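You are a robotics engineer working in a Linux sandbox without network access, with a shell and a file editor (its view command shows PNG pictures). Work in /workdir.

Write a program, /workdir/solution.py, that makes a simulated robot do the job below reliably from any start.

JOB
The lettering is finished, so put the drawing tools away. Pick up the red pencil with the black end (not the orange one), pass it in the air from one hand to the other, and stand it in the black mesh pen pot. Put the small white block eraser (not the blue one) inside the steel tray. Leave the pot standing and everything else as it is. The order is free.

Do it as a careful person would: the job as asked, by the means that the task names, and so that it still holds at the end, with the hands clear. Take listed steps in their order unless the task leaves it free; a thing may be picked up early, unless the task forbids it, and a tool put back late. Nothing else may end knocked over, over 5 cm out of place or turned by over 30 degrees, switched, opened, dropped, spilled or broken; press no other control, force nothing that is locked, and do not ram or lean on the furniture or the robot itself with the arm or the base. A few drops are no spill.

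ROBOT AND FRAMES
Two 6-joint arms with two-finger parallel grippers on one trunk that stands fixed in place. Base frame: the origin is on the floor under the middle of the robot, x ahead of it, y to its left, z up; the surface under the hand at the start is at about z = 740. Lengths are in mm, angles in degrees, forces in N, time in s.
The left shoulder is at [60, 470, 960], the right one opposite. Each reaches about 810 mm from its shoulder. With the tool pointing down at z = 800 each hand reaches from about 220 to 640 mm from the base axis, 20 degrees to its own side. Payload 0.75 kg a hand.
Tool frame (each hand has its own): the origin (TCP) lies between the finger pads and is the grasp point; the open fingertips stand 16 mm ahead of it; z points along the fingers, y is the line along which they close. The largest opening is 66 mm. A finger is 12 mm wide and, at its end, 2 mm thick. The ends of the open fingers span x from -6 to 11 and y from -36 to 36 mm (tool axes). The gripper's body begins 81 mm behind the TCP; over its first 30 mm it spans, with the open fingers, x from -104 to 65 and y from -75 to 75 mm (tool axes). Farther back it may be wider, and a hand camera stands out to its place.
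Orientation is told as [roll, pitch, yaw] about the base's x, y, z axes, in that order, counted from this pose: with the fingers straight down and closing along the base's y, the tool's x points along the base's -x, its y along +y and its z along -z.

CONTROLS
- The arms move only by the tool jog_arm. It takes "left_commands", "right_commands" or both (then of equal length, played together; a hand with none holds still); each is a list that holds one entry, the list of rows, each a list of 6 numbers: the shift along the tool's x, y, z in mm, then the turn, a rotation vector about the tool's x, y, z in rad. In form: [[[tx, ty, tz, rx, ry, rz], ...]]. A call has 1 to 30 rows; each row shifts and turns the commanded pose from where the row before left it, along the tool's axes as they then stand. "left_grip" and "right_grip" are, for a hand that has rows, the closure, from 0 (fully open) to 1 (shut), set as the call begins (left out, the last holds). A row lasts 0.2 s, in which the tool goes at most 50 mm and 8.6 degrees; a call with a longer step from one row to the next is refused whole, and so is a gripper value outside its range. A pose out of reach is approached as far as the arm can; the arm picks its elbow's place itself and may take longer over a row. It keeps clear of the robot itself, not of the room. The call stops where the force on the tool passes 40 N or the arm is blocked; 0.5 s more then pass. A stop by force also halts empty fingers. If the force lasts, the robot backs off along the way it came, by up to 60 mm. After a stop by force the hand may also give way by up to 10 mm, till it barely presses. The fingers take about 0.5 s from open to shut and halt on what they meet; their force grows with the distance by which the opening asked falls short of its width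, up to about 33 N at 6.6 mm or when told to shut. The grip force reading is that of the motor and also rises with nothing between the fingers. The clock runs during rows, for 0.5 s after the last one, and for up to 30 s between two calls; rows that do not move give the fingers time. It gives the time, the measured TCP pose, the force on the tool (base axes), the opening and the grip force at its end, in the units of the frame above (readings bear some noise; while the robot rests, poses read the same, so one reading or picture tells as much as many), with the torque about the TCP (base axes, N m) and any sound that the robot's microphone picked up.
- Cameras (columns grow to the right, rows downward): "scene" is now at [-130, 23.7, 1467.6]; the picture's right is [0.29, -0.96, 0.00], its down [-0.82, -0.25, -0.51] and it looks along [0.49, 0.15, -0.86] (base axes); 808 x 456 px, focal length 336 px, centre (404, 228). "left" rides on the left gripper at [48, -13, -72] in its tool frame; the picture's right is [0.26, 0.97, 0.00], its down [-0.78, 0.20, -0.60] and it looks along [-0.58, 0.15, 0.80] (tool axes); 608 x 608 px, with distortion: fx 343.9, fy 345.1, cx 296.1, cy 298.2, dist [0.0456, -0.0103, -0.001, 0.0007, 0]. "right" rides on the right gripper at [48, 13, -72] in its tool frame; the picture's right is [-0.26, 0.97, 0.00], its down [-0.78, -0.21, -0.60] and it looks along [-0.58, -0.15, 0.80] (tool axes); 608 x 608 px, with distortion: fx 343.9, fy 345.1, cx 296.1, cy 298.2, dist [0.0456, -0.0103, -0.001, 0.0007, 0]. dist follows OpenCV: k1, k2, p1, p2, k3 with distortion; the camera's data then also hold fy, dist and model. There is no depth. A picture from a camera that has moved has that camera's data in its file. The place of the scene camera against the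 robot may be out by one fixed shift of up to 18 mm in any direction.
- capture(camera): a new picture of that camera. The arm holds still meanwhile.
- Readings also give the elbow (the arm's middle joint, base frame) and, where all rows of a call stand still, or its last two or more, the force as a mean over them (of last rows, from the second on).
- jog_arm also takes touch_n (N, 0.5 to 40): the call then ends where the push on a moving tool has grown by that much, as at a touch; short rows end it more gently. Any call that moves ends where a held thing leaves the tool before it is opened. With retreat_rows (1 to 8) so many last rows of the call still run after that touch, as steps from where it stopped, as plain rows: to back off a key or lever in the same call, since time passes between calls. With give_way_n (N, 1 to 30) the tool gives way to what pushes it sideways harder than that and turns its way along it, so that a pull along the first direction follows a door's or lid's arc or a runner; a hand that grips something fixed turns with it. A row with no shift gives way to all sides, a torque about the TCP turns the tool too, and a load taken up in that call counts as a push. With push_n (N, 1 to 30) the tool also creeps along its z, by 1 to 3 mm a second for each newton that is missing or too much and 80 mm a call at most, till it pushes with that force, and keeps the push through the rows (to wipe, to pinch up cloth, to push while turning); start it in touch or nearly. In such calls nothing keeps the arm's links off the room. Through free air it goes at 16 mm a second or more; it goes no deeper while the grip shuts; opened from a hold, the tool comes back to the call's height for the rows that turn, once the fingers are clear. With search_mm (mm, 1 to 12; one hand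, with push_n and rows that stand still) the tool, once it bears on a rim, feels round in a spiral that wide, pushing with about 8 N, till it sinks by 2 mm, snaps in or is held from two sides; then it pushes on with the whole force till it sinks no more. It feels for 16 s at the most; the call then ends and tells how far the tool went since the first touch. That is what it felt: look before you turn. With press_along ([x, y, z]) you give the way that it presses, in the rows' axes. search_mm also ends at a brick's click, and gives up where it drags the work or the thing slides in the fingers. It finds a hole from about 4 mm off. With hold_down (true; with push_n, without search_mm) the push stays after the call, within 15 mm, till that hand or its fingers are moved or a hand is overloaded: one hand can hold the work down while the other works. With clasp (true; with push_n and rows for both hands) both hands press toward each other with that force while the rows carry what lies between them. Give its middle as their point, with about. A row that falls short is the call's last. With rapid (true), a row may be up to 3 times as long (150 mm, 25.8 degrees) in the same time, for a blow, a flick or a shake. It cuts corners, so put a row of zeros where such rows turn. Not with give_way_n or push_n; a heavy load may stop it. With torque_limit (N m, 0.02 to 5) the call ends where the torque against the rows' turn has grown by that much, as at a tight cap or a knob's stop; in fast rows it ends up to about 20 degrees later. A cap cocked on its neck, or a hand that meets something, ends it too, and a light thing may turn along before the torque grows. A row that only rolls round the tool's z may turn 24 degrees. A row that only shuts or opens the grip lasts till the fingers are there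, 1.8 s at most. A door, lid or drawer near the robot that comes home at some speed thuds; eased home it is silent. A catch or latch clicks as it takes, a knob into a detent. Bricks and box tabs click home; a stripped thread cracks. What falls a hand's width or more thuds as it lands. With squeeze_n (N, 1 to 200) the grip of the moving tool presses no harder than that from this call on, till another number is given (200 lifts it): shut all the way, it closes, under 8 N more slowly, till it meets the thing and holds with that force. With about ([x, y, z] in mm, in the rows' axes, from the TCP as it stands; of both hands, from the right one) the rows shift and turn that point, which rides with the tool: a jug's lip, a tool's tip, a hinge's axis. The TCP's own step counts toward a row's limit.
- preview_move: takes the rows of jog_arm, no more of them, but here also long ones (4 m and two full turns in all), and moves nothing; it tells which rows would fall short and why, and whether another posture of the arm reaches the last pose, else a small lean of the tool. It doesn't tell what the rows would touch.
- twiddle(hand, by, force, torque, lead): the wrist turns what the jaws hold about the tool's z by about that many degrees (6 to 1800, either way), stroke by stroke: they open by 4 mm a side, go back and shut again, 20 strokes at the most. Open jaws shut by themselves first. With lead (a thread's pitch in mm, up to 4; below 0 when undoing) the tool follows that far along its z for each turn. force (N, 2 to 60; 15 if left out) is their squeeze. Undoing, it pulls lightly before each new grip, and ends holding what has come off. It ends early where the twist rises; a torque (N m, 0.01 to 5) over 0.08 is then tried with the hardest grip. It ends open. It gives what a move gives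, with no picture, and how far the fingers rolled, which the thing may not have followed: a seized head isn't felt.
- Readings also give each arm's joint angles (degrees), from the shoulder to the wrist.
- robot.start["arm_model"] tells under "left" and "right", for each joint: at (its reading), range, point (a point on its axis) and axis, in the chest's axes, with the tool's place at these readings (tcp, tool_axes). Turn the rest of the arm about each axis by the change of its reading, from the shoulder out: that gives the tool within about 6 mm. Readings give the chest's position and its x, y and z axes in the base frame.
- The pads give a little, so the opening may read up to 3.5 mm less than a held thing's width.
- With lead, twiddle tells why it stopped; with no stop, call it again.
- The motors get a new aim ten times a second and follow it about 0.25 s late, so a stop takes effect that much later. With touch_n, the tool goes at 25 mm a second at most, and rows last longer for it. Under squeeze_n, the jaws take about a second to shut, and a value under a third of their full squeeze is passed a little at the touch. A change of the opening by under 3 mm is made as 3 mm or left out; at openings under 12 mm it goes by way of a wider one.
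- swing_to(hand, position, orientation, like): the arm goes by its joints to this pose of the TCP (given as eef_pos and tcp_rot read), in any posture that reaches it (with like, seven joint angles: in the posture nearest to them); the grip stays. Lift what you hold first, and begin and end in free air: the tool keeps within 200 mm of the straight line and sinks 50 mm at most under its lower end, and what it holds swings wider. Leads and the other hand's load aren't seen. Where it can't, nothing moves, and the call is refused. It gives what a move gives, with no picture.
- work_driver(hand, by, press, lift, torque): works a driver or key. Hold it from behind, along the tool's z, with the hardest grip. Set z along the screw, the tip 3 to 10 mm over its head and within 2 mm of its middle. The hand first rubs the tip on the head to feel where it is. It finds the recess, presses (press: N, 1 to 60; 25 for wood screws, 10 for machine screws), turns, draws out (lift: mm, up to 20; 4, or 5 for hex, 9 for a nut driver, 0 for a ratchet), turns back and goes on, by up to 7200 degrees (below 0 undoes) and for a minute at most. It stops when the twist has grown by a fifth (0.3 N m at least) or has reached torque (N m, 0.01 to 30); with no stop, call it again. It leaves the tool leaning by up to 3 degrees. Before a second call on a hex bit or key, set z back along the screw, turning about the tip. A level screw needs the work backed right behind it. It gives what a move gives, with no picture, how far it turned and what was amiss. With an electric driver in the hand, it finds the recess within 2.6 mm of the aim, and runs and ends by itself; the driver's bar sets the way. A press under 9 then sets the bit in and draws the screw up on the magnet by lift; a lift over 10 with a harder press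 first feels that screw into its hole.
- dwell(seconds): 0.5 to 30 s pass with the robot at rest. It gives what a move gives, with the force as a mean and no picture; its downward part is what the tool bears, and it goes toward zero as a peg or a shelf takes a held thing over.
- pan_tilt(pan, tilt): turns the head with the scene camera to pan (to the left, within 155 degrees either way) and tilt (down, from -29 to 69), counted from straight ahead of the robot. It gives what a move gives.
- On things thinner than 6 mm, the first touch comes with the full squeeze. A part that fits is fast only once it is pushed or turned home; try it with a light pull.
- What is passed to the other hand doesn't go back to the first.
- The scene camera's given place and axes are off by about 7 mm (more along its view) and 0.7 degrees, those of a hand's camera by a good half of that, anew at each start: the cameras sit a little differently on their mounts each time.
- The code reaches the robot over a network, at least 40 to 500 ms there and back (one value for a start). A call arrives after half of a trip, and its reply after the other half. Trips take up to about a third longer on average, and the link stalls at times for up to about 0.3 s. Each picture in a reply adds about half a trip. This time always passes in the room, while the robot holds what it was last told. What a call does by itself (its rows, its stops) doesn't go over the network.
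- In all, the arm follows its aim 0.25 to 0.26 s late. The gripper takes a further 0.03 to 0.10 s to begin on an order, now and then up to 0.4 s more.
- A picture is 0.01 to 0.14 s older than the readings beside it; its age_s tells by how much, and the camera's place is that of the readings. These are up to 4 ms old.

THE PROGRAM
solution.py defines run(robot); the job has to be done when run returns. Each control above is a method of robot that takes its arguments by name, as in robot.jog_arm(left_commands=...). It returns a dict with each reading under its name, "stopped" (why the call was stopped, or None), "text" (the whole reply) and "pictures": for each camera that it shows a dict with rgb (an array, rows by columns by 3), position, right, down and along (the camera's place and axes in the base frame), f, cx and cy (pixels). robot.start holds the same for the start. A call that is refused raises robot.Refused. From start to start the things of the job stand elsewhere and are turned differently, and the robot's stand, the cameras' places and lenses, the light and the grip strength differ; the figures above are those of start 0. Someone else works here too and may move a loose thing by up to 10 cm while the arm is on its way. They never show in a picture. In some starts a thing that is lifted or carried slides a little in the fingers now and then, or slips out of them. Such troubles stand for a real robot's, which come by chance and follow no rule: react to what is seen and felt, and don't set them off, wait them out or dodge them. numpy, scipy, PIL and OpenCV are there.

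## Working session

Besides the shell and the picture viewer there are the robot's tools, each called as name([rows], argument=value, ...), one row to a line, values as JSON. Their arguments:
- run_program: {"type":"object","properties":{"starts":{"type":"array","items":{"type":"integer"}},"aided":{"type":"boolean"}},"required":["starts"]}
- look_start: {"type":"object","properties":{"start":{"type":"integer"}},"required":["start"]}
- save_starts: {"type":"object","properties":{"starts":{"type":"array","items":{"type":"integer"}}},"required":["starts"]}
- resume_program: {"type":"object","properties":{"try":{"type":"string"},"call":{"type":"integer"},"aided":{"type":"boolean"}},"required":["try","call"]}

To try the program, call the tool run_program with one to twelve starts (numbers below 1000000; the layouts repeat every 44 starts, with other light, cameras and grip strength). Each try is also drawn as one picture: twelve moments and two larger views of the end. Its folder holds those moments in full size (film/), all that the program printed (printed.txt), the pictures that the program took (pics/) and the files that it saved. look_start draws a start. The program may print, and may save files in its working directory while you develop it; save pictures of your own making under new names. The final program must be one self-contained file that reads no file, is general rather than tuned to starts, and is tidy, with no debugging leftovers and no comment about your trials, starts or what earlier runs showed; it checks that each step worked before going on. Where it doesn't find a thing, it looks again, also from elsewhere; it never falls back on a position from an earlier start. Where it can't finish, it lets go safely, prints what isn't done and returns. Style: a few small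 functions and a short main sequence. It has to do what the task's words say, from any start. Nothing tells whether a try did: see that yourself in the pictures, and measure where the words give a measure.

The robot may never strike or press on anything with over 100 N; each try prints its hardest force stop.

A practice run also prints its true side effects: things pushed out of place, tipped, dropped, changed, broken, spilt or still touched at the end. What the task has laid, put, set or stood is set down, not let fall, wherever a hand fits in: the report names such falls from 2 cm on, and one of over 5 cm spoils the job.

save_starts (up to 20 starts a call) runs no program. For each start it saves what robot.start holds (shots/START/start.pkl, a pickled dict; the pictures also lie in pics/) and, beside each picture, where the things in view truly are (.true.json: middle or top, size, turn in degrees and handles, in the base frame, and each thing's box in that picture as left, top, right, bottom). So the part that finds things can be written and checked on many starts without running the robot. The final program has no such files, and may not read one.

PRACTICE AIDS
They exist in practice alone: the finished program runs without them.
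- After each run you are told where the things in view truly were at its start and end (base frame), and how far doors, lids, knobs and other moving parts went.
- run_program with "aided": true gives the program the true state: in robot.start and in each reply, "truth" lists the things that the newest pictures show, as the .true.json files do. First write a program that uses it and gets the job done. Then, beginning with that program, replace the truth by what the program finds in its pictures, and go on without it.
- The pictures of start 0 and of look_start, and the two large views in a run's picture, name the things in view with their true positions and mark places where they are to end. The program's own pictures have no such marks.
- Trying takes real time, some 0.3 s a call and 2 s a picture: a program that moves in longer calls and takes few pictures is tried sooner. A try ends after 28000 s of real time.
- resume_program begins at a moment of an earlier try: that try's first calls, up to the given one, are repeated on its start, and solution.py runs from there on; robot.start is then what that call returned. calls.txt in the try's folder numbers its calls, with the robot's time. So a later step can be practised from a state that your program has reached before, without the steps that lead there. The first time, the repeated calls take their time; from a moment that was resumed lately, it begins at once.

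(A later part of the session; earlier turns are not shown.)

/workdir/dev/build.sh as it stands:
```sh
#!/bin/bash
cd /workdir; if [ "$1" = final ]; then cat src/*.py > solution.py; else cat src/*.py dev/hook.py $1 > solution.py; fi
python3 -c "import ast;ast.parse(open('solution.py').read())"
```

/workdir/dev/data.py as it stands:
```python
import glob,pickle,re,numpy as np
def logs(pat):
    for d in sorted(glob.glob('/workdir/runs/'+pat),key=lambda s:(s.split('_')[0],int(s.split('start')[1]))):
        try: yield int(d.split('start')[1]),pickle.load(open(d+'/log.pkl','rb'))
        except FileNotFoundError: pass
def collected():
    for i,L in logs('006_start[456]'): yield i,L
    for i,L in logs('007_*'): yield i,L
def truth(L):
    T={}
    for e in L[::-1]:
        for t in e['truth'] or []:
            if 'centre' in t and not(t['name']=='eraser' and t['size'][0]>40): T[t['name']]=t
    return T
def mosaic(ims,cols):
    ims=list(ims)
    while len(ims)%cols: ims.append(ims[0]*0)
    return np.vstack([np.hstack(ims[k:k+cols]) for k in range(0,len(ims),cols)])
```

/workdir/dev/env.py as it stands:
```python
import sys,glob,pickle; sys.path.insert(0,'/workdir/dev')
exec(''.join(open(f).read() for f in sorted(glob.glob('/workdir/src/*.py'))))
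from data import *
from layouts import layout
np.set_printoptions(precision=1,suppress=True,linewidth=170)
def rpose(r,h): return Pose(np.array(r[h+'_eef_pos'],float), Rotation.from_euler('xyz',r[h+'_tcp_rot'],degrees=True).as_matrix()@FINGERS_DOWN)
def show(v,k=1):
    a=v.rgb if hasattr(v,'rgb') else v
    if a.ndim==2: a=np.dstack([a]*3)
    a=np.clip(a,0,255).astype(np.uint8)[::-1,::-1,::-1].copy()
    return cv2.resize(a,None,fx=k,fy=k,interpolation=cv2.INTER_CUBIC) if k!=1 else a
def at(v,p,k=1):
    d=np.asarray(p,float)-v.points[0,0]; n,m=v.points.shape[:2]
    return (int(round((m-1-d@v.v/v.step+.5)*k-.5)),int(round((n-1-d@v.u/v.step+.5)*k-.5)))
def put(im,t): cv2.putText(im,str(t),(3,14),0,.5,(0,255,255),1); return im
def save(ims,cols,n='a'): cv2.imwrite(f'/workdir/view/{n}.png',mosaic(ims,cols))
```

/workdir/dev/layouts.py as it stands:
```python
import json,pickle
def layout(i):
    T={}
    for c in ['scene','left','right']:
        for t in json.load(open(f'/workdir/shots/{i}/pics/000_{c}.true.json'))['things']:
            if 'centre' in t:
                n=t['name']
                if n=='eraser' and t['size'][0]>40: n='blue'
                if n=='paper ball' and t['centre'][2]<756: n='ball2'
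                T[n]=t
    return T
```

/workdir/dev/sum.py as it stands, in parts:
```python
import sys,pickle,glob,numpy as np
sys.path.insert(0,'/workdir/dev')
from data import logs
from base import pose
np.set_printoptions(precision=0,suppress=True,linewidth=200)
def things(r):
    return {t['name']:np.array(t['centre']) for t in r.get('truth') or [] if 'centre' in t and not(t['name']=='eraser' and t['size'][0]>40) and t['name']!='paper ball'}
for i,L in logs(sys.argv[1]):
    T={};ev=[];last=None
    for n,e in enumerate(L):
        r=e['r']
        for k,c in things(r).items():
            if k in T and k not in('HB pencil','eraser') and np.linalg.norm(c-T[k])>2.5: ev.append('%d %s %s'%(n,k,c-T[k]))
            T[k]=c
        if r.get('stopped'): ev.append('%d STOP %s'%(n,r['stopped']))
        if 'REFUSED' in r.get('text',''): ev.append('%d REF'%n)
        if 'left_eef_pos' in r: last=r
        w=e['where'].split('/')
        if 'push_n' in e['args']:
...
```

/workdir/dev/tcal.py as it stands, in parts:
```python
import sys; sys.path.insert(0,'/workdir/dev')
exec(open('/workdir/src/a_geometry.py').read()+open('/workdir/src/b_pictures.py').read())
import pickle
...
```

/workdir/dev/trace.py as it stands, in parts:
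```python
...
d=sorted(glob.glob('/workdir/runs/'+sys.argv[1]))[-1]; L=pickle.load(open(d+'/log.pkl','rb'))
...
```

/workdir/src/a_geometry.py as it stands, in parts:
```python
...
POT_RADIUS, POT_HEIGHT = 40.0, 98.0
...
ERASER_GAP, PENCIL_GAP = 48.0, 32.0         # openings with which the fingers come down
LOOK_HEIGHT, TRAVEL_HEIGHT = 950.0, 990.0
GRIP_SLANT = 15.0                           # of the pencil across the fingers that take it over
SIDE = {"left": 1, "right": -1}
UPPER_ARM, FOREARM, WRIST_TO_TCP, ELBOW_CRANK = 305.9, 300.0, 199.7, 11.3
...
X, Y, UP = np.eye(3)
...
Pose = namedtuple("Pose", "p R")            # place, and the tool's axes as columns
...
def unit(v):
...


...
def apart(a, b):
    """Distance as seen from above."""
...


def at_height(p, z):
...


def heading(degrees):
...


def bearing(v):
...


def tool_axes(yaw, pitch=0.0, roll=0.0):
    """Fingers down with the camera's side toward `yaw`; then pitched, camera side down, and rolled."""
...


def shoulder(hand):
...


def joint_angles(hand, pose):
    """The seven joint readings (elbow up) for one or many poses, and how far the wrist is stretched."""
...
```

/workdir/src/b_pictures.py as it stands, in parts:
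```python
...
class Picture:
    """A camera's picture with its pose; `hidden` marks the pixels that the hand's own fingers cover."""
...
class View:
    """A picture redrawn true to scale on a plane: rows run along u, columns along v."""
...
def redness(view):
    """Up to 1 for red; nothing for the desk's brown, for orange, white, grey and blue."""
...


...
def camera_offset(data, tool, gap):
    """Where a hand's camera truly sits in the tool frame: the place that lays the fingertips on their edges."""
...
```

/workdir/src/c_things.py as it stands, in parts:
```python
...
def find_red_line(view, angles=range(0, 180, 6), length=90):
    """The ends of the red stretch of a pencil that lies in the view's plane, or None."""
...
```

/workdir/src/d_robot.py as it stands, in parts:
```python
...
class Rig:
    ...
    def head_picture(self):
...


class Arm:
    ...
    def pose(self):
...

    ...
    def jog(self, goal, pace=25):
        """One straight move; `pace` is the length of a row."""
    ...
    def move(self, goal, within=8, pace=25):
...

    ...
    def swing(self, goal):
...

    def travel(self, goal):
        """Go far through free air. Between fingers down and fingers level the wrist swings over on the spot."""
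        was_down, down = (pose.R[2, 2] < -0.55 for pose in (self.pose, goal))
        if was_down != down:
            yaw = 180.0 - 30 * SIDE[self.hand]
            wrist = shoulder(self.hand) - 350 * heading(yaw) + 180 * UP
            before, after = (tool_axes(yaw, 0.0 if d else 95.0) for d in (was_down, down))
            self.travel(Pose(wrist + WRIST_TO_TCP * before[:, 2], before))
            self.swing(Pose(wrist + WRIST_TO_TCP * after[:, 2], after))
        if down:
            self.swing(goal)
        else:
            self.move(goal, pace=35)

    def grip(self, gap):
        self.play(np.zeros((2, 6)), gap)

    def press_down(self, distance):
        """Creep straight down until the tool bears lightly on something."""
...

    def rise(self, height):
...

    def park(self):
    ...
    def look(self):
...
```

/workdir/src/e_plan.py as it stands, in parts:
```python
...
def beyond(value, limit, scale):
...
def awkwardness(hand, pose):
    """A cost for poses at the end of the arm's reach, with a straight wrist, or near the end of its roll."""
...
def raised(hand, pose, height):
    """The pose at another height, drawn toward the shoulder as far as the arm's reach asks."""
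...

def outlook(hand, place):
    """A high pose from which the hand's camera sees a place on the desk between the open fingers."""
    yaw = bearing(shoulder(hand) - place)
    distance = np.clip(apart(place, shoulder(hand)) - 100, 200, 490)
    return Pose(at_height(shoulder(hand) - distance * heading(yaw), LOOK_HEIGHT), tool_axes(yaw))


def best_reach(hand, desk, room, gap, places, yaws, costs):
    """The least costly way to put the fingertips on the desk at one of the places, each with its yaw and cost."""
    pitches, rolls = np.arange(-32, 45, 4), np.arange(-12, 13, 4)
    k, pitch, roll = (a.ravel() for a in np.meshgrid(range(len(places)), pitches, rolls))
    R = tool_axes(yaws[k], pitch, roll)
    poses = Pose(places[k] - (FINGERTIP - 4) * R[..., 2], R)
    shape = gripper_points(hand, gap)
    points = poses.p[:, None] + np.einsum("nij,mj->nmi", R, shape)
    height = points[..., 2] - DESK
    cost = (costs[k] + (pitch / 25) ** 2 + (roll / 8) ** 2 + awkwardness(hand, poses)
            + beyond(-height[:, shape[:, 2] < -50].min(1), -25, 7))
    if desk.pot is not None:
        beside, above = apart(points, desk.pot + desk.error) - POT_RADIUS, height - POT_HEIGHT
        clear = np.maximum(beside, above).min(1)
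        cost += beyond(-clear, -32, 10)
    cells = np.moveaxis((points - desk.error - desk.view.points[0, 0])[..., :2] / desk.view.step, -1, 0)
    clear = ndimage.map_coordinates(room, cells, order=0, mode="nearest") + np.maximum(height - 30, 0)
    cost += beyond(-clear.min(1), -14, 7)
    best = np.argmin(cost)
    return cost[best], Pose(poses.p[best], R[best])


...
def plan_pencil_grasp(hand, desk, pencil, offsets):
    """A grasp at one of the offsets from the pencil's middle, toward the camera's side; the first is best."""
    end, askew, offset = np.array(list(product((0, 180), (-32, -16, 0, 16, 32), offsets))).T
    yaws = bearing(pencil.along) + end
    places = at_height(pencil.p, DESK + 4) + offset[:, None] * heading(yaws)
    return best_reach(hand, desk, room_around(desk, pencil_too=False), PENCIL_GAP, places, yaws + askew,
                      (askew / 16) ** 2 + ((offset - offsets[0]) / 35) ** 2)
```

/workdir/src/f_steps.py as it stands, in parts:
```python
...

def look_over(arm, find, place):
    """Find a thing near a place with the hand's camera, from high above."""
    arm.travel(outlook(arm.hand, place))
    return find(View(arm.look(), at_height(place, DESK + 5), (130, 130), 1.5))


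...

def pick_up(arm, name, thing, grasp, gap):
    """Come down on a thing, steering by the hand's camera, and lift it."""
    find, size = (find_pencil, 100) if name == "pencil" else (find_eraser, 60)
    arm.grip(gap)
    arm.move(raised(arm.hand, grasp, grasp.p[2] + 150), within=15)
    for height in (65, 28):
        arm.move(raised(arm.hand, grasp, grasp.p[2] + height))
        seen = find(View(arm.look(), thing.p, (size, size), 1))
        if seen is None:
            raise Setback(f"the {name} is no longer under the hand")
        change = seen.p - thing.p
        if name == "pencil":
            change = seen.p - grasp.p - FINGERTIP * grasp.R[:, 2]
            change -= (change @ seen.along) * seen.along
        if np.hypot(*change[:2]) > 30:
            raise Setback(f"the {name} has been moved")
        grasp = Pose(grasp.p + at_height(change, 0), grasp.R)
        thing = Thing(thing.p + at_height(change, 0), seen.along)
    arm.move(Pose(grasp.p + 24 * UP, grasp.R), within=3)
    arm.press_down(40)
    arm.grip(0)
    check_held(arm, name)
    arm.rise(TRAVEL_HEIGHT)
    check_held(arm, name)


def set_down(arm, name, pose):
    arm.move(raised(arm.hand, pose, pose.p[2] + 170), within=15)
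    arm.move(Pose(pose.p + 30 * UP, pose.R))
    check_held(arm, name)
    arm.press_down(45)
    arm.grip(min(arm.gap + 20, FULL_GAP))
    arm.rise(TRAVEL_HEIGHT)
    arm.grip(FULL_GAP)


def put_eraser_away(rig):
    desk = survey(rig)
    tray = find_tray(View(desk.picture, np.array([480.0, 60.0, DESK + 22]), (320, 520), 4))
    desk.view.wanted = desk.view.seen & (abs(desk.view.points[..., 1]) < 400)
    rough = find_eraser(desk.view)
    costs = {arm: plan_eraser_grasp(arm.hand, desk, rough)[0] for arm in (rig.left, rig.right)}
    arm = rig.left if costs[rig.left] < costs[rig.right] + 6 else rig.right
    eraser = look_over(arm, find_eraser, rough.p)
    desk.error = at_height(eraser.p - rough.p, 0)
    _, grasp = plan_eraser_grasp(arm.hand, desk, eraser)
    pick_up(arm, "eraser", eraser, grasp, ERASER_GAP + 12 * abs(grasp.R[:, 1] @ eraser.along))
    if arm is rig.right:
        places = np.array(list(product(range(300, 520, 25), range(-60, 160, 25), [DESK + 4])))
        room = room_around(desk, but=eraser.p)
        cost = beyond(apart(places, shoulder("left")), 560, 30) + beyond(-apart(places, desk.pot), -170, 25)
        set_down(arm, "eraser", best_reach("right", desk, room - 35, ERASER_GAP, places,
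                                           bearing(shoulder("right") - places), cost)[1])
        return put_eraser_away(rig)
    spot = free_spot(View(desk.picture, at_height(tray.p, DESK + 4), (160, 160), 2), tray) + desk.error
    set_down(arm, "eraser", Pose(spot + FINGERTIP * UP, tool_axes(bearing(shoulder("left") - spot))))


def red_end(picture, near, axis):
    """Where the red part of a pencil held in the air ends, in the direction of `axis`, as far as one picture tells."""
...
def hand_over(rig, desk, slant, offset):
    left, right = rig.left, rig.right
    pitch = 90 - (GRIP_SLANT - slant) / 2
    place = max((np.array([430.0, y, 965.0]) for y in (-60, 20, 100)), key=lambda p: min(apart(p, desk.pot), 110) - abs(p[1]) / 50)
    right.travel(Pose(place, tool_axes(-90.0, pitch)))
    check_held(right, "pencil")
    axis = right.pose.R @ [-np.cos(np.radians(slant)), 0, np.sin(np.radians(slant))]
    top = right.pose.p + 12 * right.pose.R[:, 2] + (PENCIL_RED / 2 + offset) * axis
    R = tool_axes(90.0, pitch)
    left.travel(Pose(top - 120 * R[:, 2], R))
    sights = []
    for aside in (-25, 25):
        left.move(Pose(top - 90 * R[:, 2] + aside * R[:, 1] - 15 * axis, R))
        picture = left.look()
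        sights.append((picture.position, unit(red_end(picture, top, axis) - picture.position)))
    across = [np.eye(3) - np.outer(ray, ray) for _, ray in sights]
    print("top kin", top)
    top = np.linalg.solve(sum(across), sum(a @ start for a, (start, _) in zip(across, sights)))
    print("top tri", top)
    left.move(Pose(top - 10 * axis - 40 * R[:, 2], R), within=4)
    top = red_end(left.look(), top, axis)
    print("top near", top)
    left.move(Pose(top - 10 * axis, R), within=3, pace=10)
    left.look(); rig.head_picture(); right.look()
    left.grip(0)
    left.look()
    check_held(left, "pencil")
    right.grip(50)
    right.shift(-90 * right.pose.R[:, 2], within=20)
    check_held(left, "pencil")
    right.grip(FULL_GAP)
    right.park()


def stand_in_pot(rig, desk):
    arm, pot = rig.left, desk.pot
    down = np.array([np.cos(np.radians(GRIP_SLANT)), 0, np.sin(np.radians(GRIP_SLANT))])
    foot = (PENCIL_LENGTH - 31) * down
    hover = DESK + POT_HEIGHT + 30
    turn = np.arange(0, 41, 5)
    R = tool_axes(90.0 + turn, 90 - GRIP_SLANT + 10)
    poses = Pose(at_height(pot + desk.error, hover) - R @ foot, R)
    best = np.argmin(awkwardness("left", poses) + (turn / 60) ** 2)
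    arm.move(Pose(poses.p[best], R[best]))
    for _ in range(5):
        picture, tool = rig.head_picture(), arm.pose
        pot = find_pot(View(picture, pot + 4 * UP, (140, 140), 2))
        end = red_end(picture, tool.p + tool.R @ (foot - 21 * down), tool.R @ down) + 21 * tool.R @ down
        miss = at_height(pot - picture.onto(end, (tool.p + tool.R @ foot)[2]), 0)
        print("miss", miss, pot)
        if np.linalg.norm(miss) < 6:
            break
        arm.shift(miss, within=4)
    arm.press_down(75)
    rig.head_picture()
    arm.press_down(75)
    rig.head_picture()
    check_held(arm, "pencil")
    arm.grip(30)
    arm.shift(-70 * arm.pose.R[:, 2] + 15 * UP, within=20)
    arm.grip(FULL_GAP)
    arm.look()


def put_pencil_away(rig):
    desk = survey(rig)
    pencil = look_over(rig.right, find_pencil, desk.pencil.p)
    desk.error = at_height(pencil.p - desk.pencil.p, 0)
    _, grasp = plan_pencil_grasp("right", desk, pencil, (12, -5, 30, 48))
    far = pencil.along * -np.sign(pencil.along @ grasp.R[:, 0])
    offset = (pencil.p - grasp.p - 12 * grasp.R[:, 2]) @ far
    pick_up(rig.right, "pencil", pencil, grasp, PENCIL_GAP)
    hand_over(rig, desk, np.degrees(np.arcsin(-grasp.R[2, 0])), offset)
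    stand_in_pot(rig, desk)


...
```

```bash
cd /workdir && python3 dev/sum.py '011_*'; python3 dev/trace.py 011_start19 30 42;  python3 dev/trace.py 011_start30 52 64; python3 - <<'E'
import pickle
for i in (1,6,5):
    L=pickle.load(open(f'/workdir/runs/011_start{i}/log.pkl','rb'))
    print(i,[(n,e['args']['camera']) for n,e in enumerate(L) if e['fn']=='capture' and ('pencil' in e['where'])])
    for n,e in enumerate(L):
        if e['fn']=='capture' and 'hand_over' in e['where']:
            print([(t['centre'],t['yaw'],t['tilt']) for t in e['r']['truth'] if t['name']=='HB pencil'],[(x['r']['right_eef_pos'],x['r']['right_finger_gap']) for x in L[:n] if 'right_eef_pos' in x['r']][-1]); break
E
```

```text
1 15 z764; g27.9; 20 z762; 38 z758; g17.4; 44 z761; 61 z758; g6.7; g0.0
2 
5 16 z763; g15.2; 21 z778; 40 z758; g6.0; g6.0; 76 z946; 78 z879
6 15 z757; g28.4; 20 z778; 37 z764; g6.0; g6.0; 72 z931; 74 z879
19 17 z760; g17.4; 22 z779; 39 z763; g6.4; 41 STOP stopped in row 3 (right hand): the held thing left the tool; the commanded pose is now the measured one
30 16 z764; g17.5; 21 z764; 39 z756; g17.5; 44 z773; 61 z758; g7.8; 63 STOP stopped in row 2 (right hand): the held thing left the tool; the commanded pose is now the measured one
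30 look_over/travel/swing r  (477,-219,943) (0,1,31) F(-18,-11,-6) g66.1 q(0,81,0) 
31 put_pencil_away/look_over/look PIC right
32 put_pencil_away/pick_up/grip r d0 (477,-219,942) (0,1,31) F(-18,-11,-5) g31.9 q(0,81,-0) 
33 pick_up/move/jog r d162 (605,-133,902) (12,-27,-10) F(-21,-15,-0) g31.9 q(-12,52,47) 
34 pick_up/move/jog r d84 (622,-122,822) (12,-28,-10) F(1,1,3) g31.9 q(-15,44,50) 
35 put_pencil_away/pick_up/look PIC right
36 pick_up/move/jog r d40 (619,-124,788) (12,-28,-10) F(-0,0,5) g31.9 q(-16,40,52) 
37 put_pencil_away/pick_up/look PIC right
38 pick_up/move/jog r d10 (618,-125,780) (12,-28,-10) F(5,5,4) g31.9 q(-16,38,51) 
39 put_pencil_away/pick_up/press_down r d0 (617,-126,763) (12,-28,-10) F(-6,-3,9) g32.2 q(-16,37,52) 
40 put_pencil_away/pick_up/grip r d0 (619,-126,763) (13,-28,-10) F(2,2,7) g6.4 q(-17,36,52) 
41 rise/move/jog r d230 (616,-130,770) (12,-28,-10) F(-21,-14,6) g0.0 q(-17,38,52) stopped in row 3 (right hand): the held thing left the tool; the commanded pose is now the measured one
42 rise/move/jog r d223 (584,-152,963) (10,-27,-9) F(-3,-2,-8) g0.0 q(-12,59,45) 
52 look_over/travel/swing r  (439,-165,943) (0,1,39) F(-17,-13,-4) g66.0 q(0,81,0) 
53 put_pencil_away/look_over/look PIC right
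54 put_pencil_away/pick_up/grip r d0 (439,-164,944) (0,1,39) F(-16,-14,-4) g32.0 q(0,81,0) 
55 pick_up/move/jog r d153 (542,-60,903) (8,-31,-8) F(-17,-18,-1) g32.0 q(-25,56,63) 
56 pick_up/move/jog r d84 (552,-51,822) (8,-32,-9) F(-12,-11,4) g32.0 q(-29,48,68) 
57 put_pencil_away/pick_up/look PIC right
58 pick_up/move/jog r d41 (547,-56,786) (9,-32,-9) F(4,6,5) g32.0 q(-32,42,73) 
59 put_pencil_away/pick_up/look PIC right
60 pick_up/move/jog r d10 (543,-60,776) (8,-32,-8) F(5,6,3) g32.0 q(-33,41,74) 
61 put_pencil_away/pick_up/press_down r d0 (542,-61,758) (8,-32,-8) F(-8,-6,10) g32.5 q(-34,39,76) 
62 put_pencil_away/pick_up/grip r d0 (544,-61,759) (8,-33,-9) F(-8,-8,10) g7.8 q(-35,39,76) 
63 rise/move/jog r d232 (539,-65,759) (7,-32,-8) F(-13,-14,5) g0.0 q(-33,40,75) stopped in row 2 (right hand): the held thing left the tool; the commanded pose is now the measured one
64 rise/move/jog r d232 (525,-82,969) (6,-31,-8) F(-1,-2,-9) g0.0 q(-23,63,59) 
1 [(51, 'scene'), (53, 'right'), (57, 'right'), (59, 'right'), (72, 'left'), (74, 'left'), (77, 'left'), (80, 'left'), (81, 'scene'), (82, 'right'), (84, 'left')]
[([415.0, 52.0, 976.0], 101.0, 72)] ([428.1, 22.6, 966.3], 6.7)
6 [(27, 'scene'), (29, 'right'), (33, 'right'), (35, 'right'), (48, 'left'), (50, 'left'), (53, 'left'), (56, 'left'), (57, 'scene'), (58, 'right'), (60, 'left'), (69, 'scene'), (71, 'scene'), (73, 'scene'), (75, 'scene'), (79, 'left')]
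[([410.0, 127.0, 945.0], -93.0, 79)] ([429.0, 102.9, 966.7], 6.0)
5 [(28, 'scene'), (30, 'right'), (34, 'right'), (36, 'right'), (51, 'left'), (53, 'left'), (56, 'left'), (59, 'left'), (60, 'scene'), (61, 'right'), (63, 'left'), (72, 'scene'), (75, 'scene'), (77, 'scene'), (79, 'scene'), (83, 'left')]
[([426.0, 45.0, 1017.0], 91.0, 79)] ([430.8, 23.2, 965.7], 6.0)
```

```bash
cd /workdir && cat > dev/pics.py <<'E'
exec(open('/workdir/dev/env.py').read())
ims=[]; S=380
for a in sys.argv[1:]:
    if 'start' in a: d=sorted(glob.glob('/workdir/runs/'+a))[-1]; L=pickle.load(open(d+'/log.pkl','rb')); continue
    n=int(a); e=L[n]; c=e['args']['camera']; im=e['r']['pictures'][c]['rgb'][:,:,::-1]
    im=cv2.resize(im[60:340,280:560] if c=='scene' else im,(S,S),interpolation=cv2.INTER_AREA if c!='scene' else cv2.INTER_CUBIC)
    ims.append(put(im,'%s %d %s'%(d.split('_')[-1],n,c)))
save(ims,min(len(ims),4))
E
python3 dev/pics.py 011_start1 72 74 80 81 82 011_start6 48 50 56 57 58 011_start2 6 011_start19 37; python3 dev/trace.py 011_start2
```

```text
1  r  (401,-242,992) (-0,0,0) F(4,2,3) g65.9 q(0,81,34) 
2 park/travel/swing r  (281,-419,986) (-0,1,10) F(12,4,4) g65.9 q(-0,77,3) 
3 park/travel/swing l  (280,418,985) (0,2,-10) F(11,-4,4) g65.9 q(0,77,3) 
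4 survey/__init__/head_picture PIC scene
5 look_over/travel/swing r  (455,-185,944) (0,1,36) F(-19,-14,-5) g65.9 q(0,81,0) 
6 put_eraser_away/look_over/look PIC right
```

View /workdir/view/a.png

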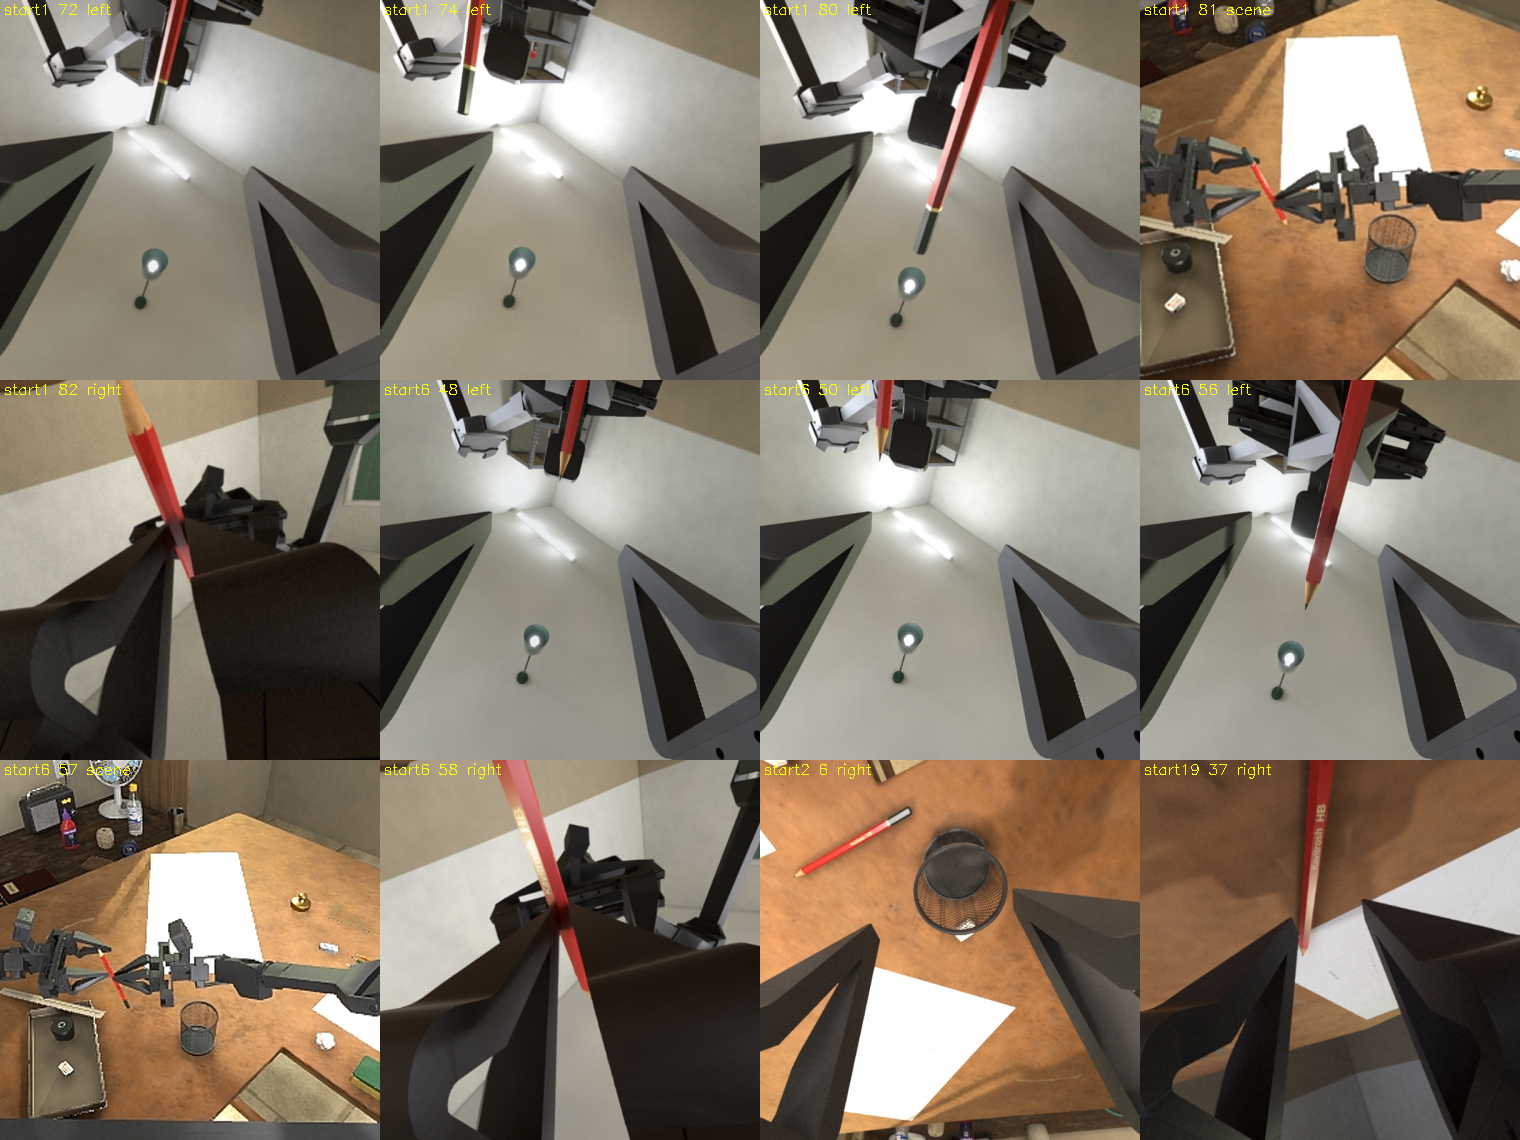

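```bash
cd /workdir && cat >> dev/env.py <<'E'
def readings(L,n): return [e['r'] for e in L[:n] if 'left_eef_pos' in e['r']][-1]
def handpic(L,n):
    h=L[n]['args']['camera']; r=readings(L,n); t=rpose(r,h); s=L[0]['r']
    o=camera_offset(s['pictures'][h],rpose(s,h),s[h+'_finger_gap'])
    return Picture(L[n]['r']['pictures'][h],t.p+t.R@o),t,r[h+'_finger_gap']
E
cat > /tmp/t.py <<'E'
exec(open('/workdir/dev/env.py').read())
ims=[]
for i,L in list(logs('010_*'))+list(logs('011_start[156]')):
    for n,e in enumerate(L):
        if e['fn']=='capture' and 'hand_over' in e['where'] and e['args']['camera']=='left':
            pic,t,gap=handpic(L,n); r=rpose(readings(L,n),'right')
            axis=t.R@[-np.cos(.26),0,-np.sin(.26)]
            near=t.p+t.R[:,2]*((r.p-t.p)@t.R[:,2]-32)
            across=unit(np.cross(axis,near-pic.position))
            ends=find_red_line(View(pic,near-30*axis,(90,70),1,axis,across),range(-30,31,5),45)
            if ends is None: print(i,n,None); continue
            ends=ends[np.argsort(ends@axis)]; al=unit(ends[1]-ends[0]); top=ends[1]
            s=View(pic,top-22*al,(14,10),.25,al,unit(np.cross(al,top-pic.position)))
            red=redness(s); out=[]
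            for th in(.15,.3,.5):
                m=red>th; w=np.median([np.ptp(np.flatnonzero(x))+1 for x in m if x.any()])*.25
                P=pic.position+(top-15*al-pic.position)*7.55/w; out.append('w%.2f %s'%(w,(P-t.p)@t.R))
            c=(pic.position-t.p)@t.R; q=(top-15*al-t.p)@t.R
            print(i,n,'gap%.0f'%gap,*out,'| y=0:',c+(q-c)*c[1]/(c[1]-q[1]) if gap<10 else '','tcp y %.0f'%t.p[1]); ims.append(put(np.hstack([show(s),show(red*255)]),n))
save(ims,5)
E
python3 /tmp/t.py
```

```text
4 50 gap66 w9.00 [10.6 12.5 65.7] w8.50 [ 8.7 14.  73.4] w7.75 [ 5.4 16.5 86.9] | y=0:  tcp y 228
4 53 gap66 w9.50 [ 19.4 -25.9  62. ] w7.75 [ 14.2 -28.9  90.9] w6.75 [  9.9 -31.4 114.2] | y=0:  tcp y 226
4 56 gap66 w8.75 [11.3 -1.5 24.5] w8.25 [ 9.4 -0.8 30. ] w7.75 [ 7.3 -0.1 36.2] | y=0:  tcp y 173
4 59 gap66 w8.00 [ 8.9 -0.2 -8.3] w7.50 [ 6.7  0.6 -4.4] w6.00 [-2.4  3.9 11. ] | y=0:  tcp y 130
4 63 gap4 w8.50 [ 18.1  -1.4 -10.3] w8.00 [16.6 -0.7 -6.8] w7.50 [14.8  0.1 -2.9] | y=0: [15.   0.  -3.2] tcp y 130
1 72 gap66 w10.50 [ 40.3 -16.2  48.4] w9.25 [ 38.4 -16.8  65.2] w7.00 [ 33.5 -18.4 110.6] | y=0:  tcp y 140
1 74 gap66 w8.50 [ 32.8 -61.7  77.6] w8.25 [ 32.2 -63.2  82.3] w7.50 [ 30.  -68.3  98.1] | y=0:  tcp y 137
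1 77 gap66 w8.75 [ 5.7 -3.5 31.2] w6.50 [-11.   -0.7  68.4] w5.00 [-30.5   2.7 111.7] | y=0:  tcp y 103
1 80 gap66 w8.25 [2.9 0.2 0.5] w7.75 [-0.4  1.   5.5] w7.00 [-6.2  2.4 14.2] | y=0:  tcp y 63
1 84 gap0 w8.25 [27.2 -0.2  7.1] w7.75 [25.5  0.5 12.5] w7.50 [24.5  0.9 15.4] | y=0: [26.7  0.   8.8] tcp y 63
5 51 gap66 w7.50 [-17.8   3.5  87. ] w7.00 [-22.7   4.8  98.9] w6.00 [-35.1   7.8 128.6] | y=0:  tcp y 144
5 53 gap66 w7.50 [-26.  -41.3  84.4] w7.00 [-31.5 -43.3  96.1] w6.00 [-45.4 -48.2 125.4] | y=0:  tcp y 140
5 56 gap66 w8.00 [ 5.2 -0.9 43.8] w7.50 [ 2.1 -0.  52. ] w6.75 [-3.4  1.5 66.6] | y=0:  tcp y 103
5 59 gap66 w7.50 [-0.7  2.2  7.5] w7.00 [-4.5  3.4 13.7] w6.50 [-8.8  4.7 20.9] | y=0:  tcp y 61
5 63 gap6 w8.50 [29.4 -1.2  3.6] w8.25 [28.7 -0.8  6.1] w7.75 [27.2 -0.  11.6] | y=0: [27.2  0.  11.7] tcp y 61
6 48 gap66 w9.25 [44.8 -4.8 68.1] w8.75 [44.2 -4.4 76.5] w8.25 [43.6 -4.1 85.9] | y=0:  tcp y 225
6 50 gap66 w10.00 [ 48.3 -39.4  55.8] w9.50 [ 48.  -40.9  62.9] w9.25 [ 47.8 -41.7  66.7] | y=0:  tcp y 220
6 53 gap66 w8.50 [ 5.7 -2.9 29.7] w8.00 [ 2.6 -2.4 36.5] w7.50 [-0.9 -1.8 44.2] | y=0:  tcp y 178
6 56 gap66 w8.00 [ 4.9 -0.4 -0.6] w7.50 [1.6 0.3 4.6] w7.00 [-2.2  1.1 10.6] | y=0:  tcp y 139
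6 60 gap6 w8.00 [ 5.4 -1.2 -0.8] w7.75 [ 3.8 -0.8  1.8] w7.00 [-1.8  0.2 10.4] | y=0: [-0.6  0.   8.6] tcp y 138
```

View /workdir/view/a.png

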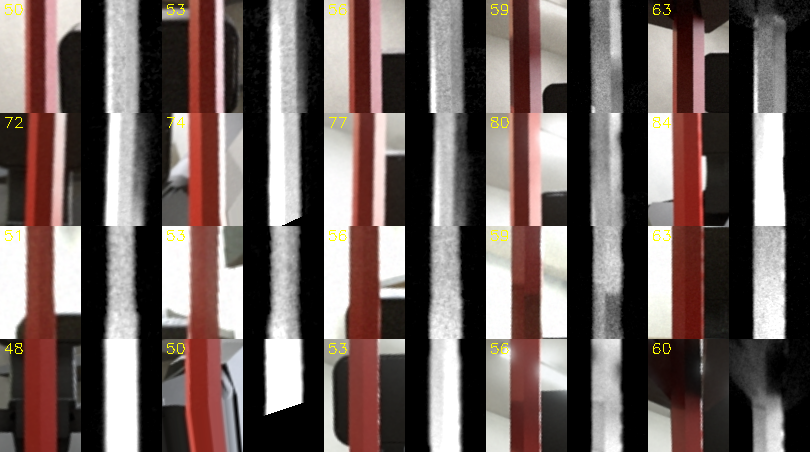

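```bash
cd /workdir && python3 dev/trace.py 011_start1 75 86; cat > /tmp/t.py <<'E'
exec(open('/workdir/dev/env.py').read())
ims=[]
for pat,n in(('011_start1',80),('011_start1',84),('010_start4',63),('011_start5',63),('011_start6',60),('011_start1',81)):
    L=list(logs(pat))[0][1]; c=L[n]['args']['camera']; im=L[n]['r']['pictures'][c]['rgb'][:,:,::-1]
    im=(255*(im/255.)**.55).astype(np.uint8)
    im=cv2.resize(im[100:500,100:500] if c!='scene' else im[140:240,300:400],(480,480),interpolation=cv2.INTER_CUBIC); ims.append(put(im,pat+' %d'%n))
save(ims,3)
E
python3 /tmp/t.py
```

```text
75 hand_over/move/jog l d76 (394,103,985) (-32,-88,-58) F(15,-7,-8) g65.9 q(-72,-71,41) 
76 hand_over/move/jog l d14 (388,103,996) (-4,-88,-86) F(15,-6,-7) g65.9 q(-71,-70,41) 
77 put_pencil_away/hand_over/look PIC left
78 hand_over/move/jog l d40 (380,67,1008) (53,-88,-143) F(-11,9,3) g65.9 q(-67,-66,40) 
79 hand_over/move/jog l d12 (386,63,998) (10,-89,-100) F(-13,8,4) g65.9 q(-67,-66,41) 
80 put_pencil_away/hand_over/look PIC left
81 put_pencil_away/hand_over/head_picture PIC scene
82 put_pencil_away/hand_over/look PIC right
83 put_pencil_away/hand_over/grip l d0 (386,63,998) (2,-88,-92) F(-12,8,2) g0.0 q(-67,-66,41) 
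84 put_pencil_away/hand_over/look PIC left
85 rise/move/jog r d25 (427,23,962) (37,-86,54) F(-0,1,-8) g6.1 q(-68,-59,49) 
86 travel/move/jog r d312 (533,-197,1162) (175,-85,-145) F(2,1,-9) g6.1 q(-0,-28,1) 
```

View /workdir/view/a.png

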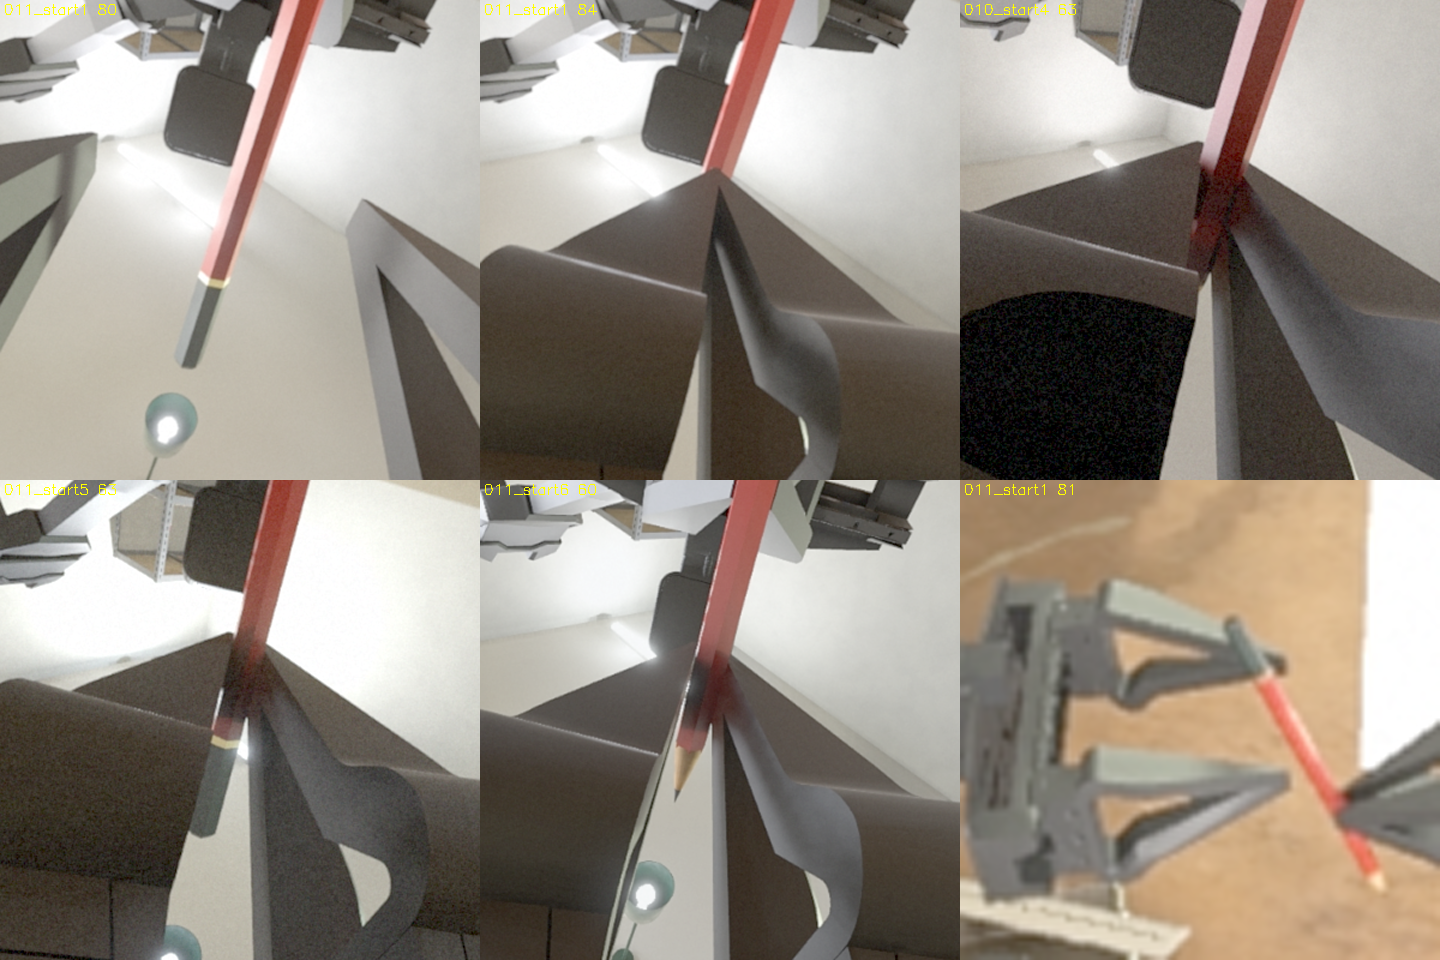

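```bash
cd /workdir && python3 - <<'E'
s=open('src/d_robot.py').read()
a=s.index('    def travel(self'); b=s.index('    def grip(self')
s=s[:a]+'''    def travel(self, goal):
        """Go far through free air. If the wrist has to bend the other way, it swings over on the spot first."""
        bend = joint_angles(self.hand, goal)[0][5]
        if bend * self.rig.readings[self.hand + "_joint angles"][5] < 0:
            yaw = 180.0 - 30 * SIDE[self.hand]
            wrist = shoulder(self.hand) - 350 * heading(yaw) + 180 * UP
            before, after = tool_axes(yaw, np.array([95.0, 0.0] if bend > 0 else [0.0, 95.0]))
            self.move(Pose(wrist + WRIST_TO_TCP * before[:, 2], before), within=30, pace=35)
            self.swing(Pose(wrist + WRIST_TO_TCP * after[:, 2], after))
        if bend > 0:
            self.swing(goal)
        else:
            self.move(goal, pace=35)

'''+s[b:]
open('src/d_robot.py','w').write(s)

s=open('src/e_plan.py').read()
a=s.index('def outlook'); b=s.index('def best_reach')
s=s[:a]+'''def outlook(hand, place, pot):
    """A high pose from which the hand's camera sees a place on the desk between the fingers, past the pot."""
    aside, distance = np.array(list(product(range(-60, 61, 15), range(80, 340, 20)))).T
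    yaw = bearing(shoulder(hand) - place) + aside
    poses = Pose(at_height(place, LOOK_HEIGHT) + distance[:, None] * heading(yaw), tool_axes(yaw))
    cost = 4 * awkwardness(hand, poses) + (aside / 50) ** 2 + ((distance - 80) / 100) ** 2
    if pot is not None:
        sight = place + np.linspace(0, 0.36, 8)[:, None, None] * (distance[:, None] + 48) * heading(yaw)
        cost += beyond(-apart(sight, pot).min(0), -POT_RADIUS - 25, 8)
    best = np.argmin(cost)
    return Pose(poses.p[best], poses.R[best])


'''+s[b:]
s=s.replace("def best_reach(hand, desk, room, gap, places, yaws, costs):","def best_reach(hand, desk, room, gap, places, yaws, costs, most_roll=12):")
s=s.replace("np.arange(-12, 13, 4)","np.linspace(-most_roll, most_roll, 7)").replace("(roll / 8) ** 2","(1.5 * roll / most_roll) ** 2")
s=s.replace("(-32, -16, 0, 16, 32), offsets","range(-48, 49, 12), offsets").replace("(askew / 16) ** 2 + ((offset - offsets[0]) / 35) ** 2)","(askew / 22) ** 2 + ((offset - offsets[0]) / 25) ** 2, most_roll=6)")
open('src/e_plan.py','w').write(s)

s=open('src/f_steps.py').read()
s=s.replace("def look_over(arm, find, place):","def look_over(arm, find, place, pot):").replace("outlook(arm.hand, place)","outlook(arm.hand, place, pot)")
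s=s.replace("find_eraser, rough.p)","find_eraser, rough.p, desk.pot)").replace("find_pencil, desk.pencil.p)","find_pencil, desk.pencil.p, desk.pot)")
s=s.replace('''    arm.press_down(40)
    arm.grip(0)
''','''    arm.press_down(40)
    arm.grip(width + 5)
    arm.press_down(8)
    arm.grip(0)
''').replace("def pick_up(arm, name, thing, grasp, gap):","def pick_up(arm, name, thing, grasp, gap, width):")
s=s.replace("ERASER_GAP + 12 * abs(grasp.R[:, 1] @ eraser.along))","ERASER_GAP + 12 * abs(grasp.R[:, 1] @ eraser.along), 20 + 12 * (abs(grasp.R[:, 1] @ eraser.along) > .7))")
s=s.replace("pencil, grasp, PENCIL_GAP)","pencil, grasp, PENCIL_GAP + 25 * abs(grasp.R[:, 1] @ pencil.along), 8)").replace("(12, -5, 30, 48)","(22, 5, 38)")
s=s.replace('''    right.travel(Pose(place, tool_axes(-90.0, pitch)))
''','''    aside = Pose(np.array([420.0, -110.0, 940.0]), tool_axes(-90.0, 30.0))
    right.move(aside, within=30)
    right.move(Pose(place, tool_axes(-90.0, pitch)))
''').replace('''    right.park()

''','''    right.move(aside._replace(p=aside.p - 100 * Y), within=30)
    right.park()

''')
s=s.replace('''    for aside in (-25, 25):
        left.move(Pose(top - 90 * R[:, 2] + aside * R[:, 1] - 15 * axis, R))
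        picture = left.look()
        sights.append((picture.position, unit(red_end(picture, top, axis) - picture.position)))
''','''    for side in (-40, -25, 0, 25, 0, -25):
        left.jog(Pose(top - 75 * R[:, 2] + side * R[:, 1] - 30 * axis, R))
        picture = left.look()
        sights.append((picture.position, unit(red_end(picture, top, axis) - picture.position)))
    sights = sights[1], sights[3]
''').replace("left.move(Pose(top - 10 * axis, R), within=3, pace=10)","left.move(Pose(top - 10 * axis + 8 * R[:, 2], R), within=3, pace=10)").replace("left.look(); rig.head_picture(); right.look()","left.look(); rig.head_picture()")
s=s.replace("-70 * arm.pose.R[:, 2]","-90 * arm.pose.R[:, 2]")
s=s.replace('''    arm.rise(TRAVEL_HEIGHT)
    check_held''','''    arm.rise(CARRY_HEIGHT)
    check_held''').replace("raised(arm.hand, pose, pose.p[2] + 170)","raised(arm.hand, pose, CARRY_HEIGHT)")
open('src/f_steps.py','w').write(s)
s=open('src/a_geometry.py').read()
s=s.replace("LOOK_HEIGHT, TRAVEL_HEIGHT = 950.0, 990.0","CARRY_HEIGHT, LOOK_HEIGHT, TRAVEL_HEIGHT = 920.0, 945.0, 980.0")
open('src/a_geometry.py','w').write(s)
E
dev/build.sh
```

```text
(no output)
```

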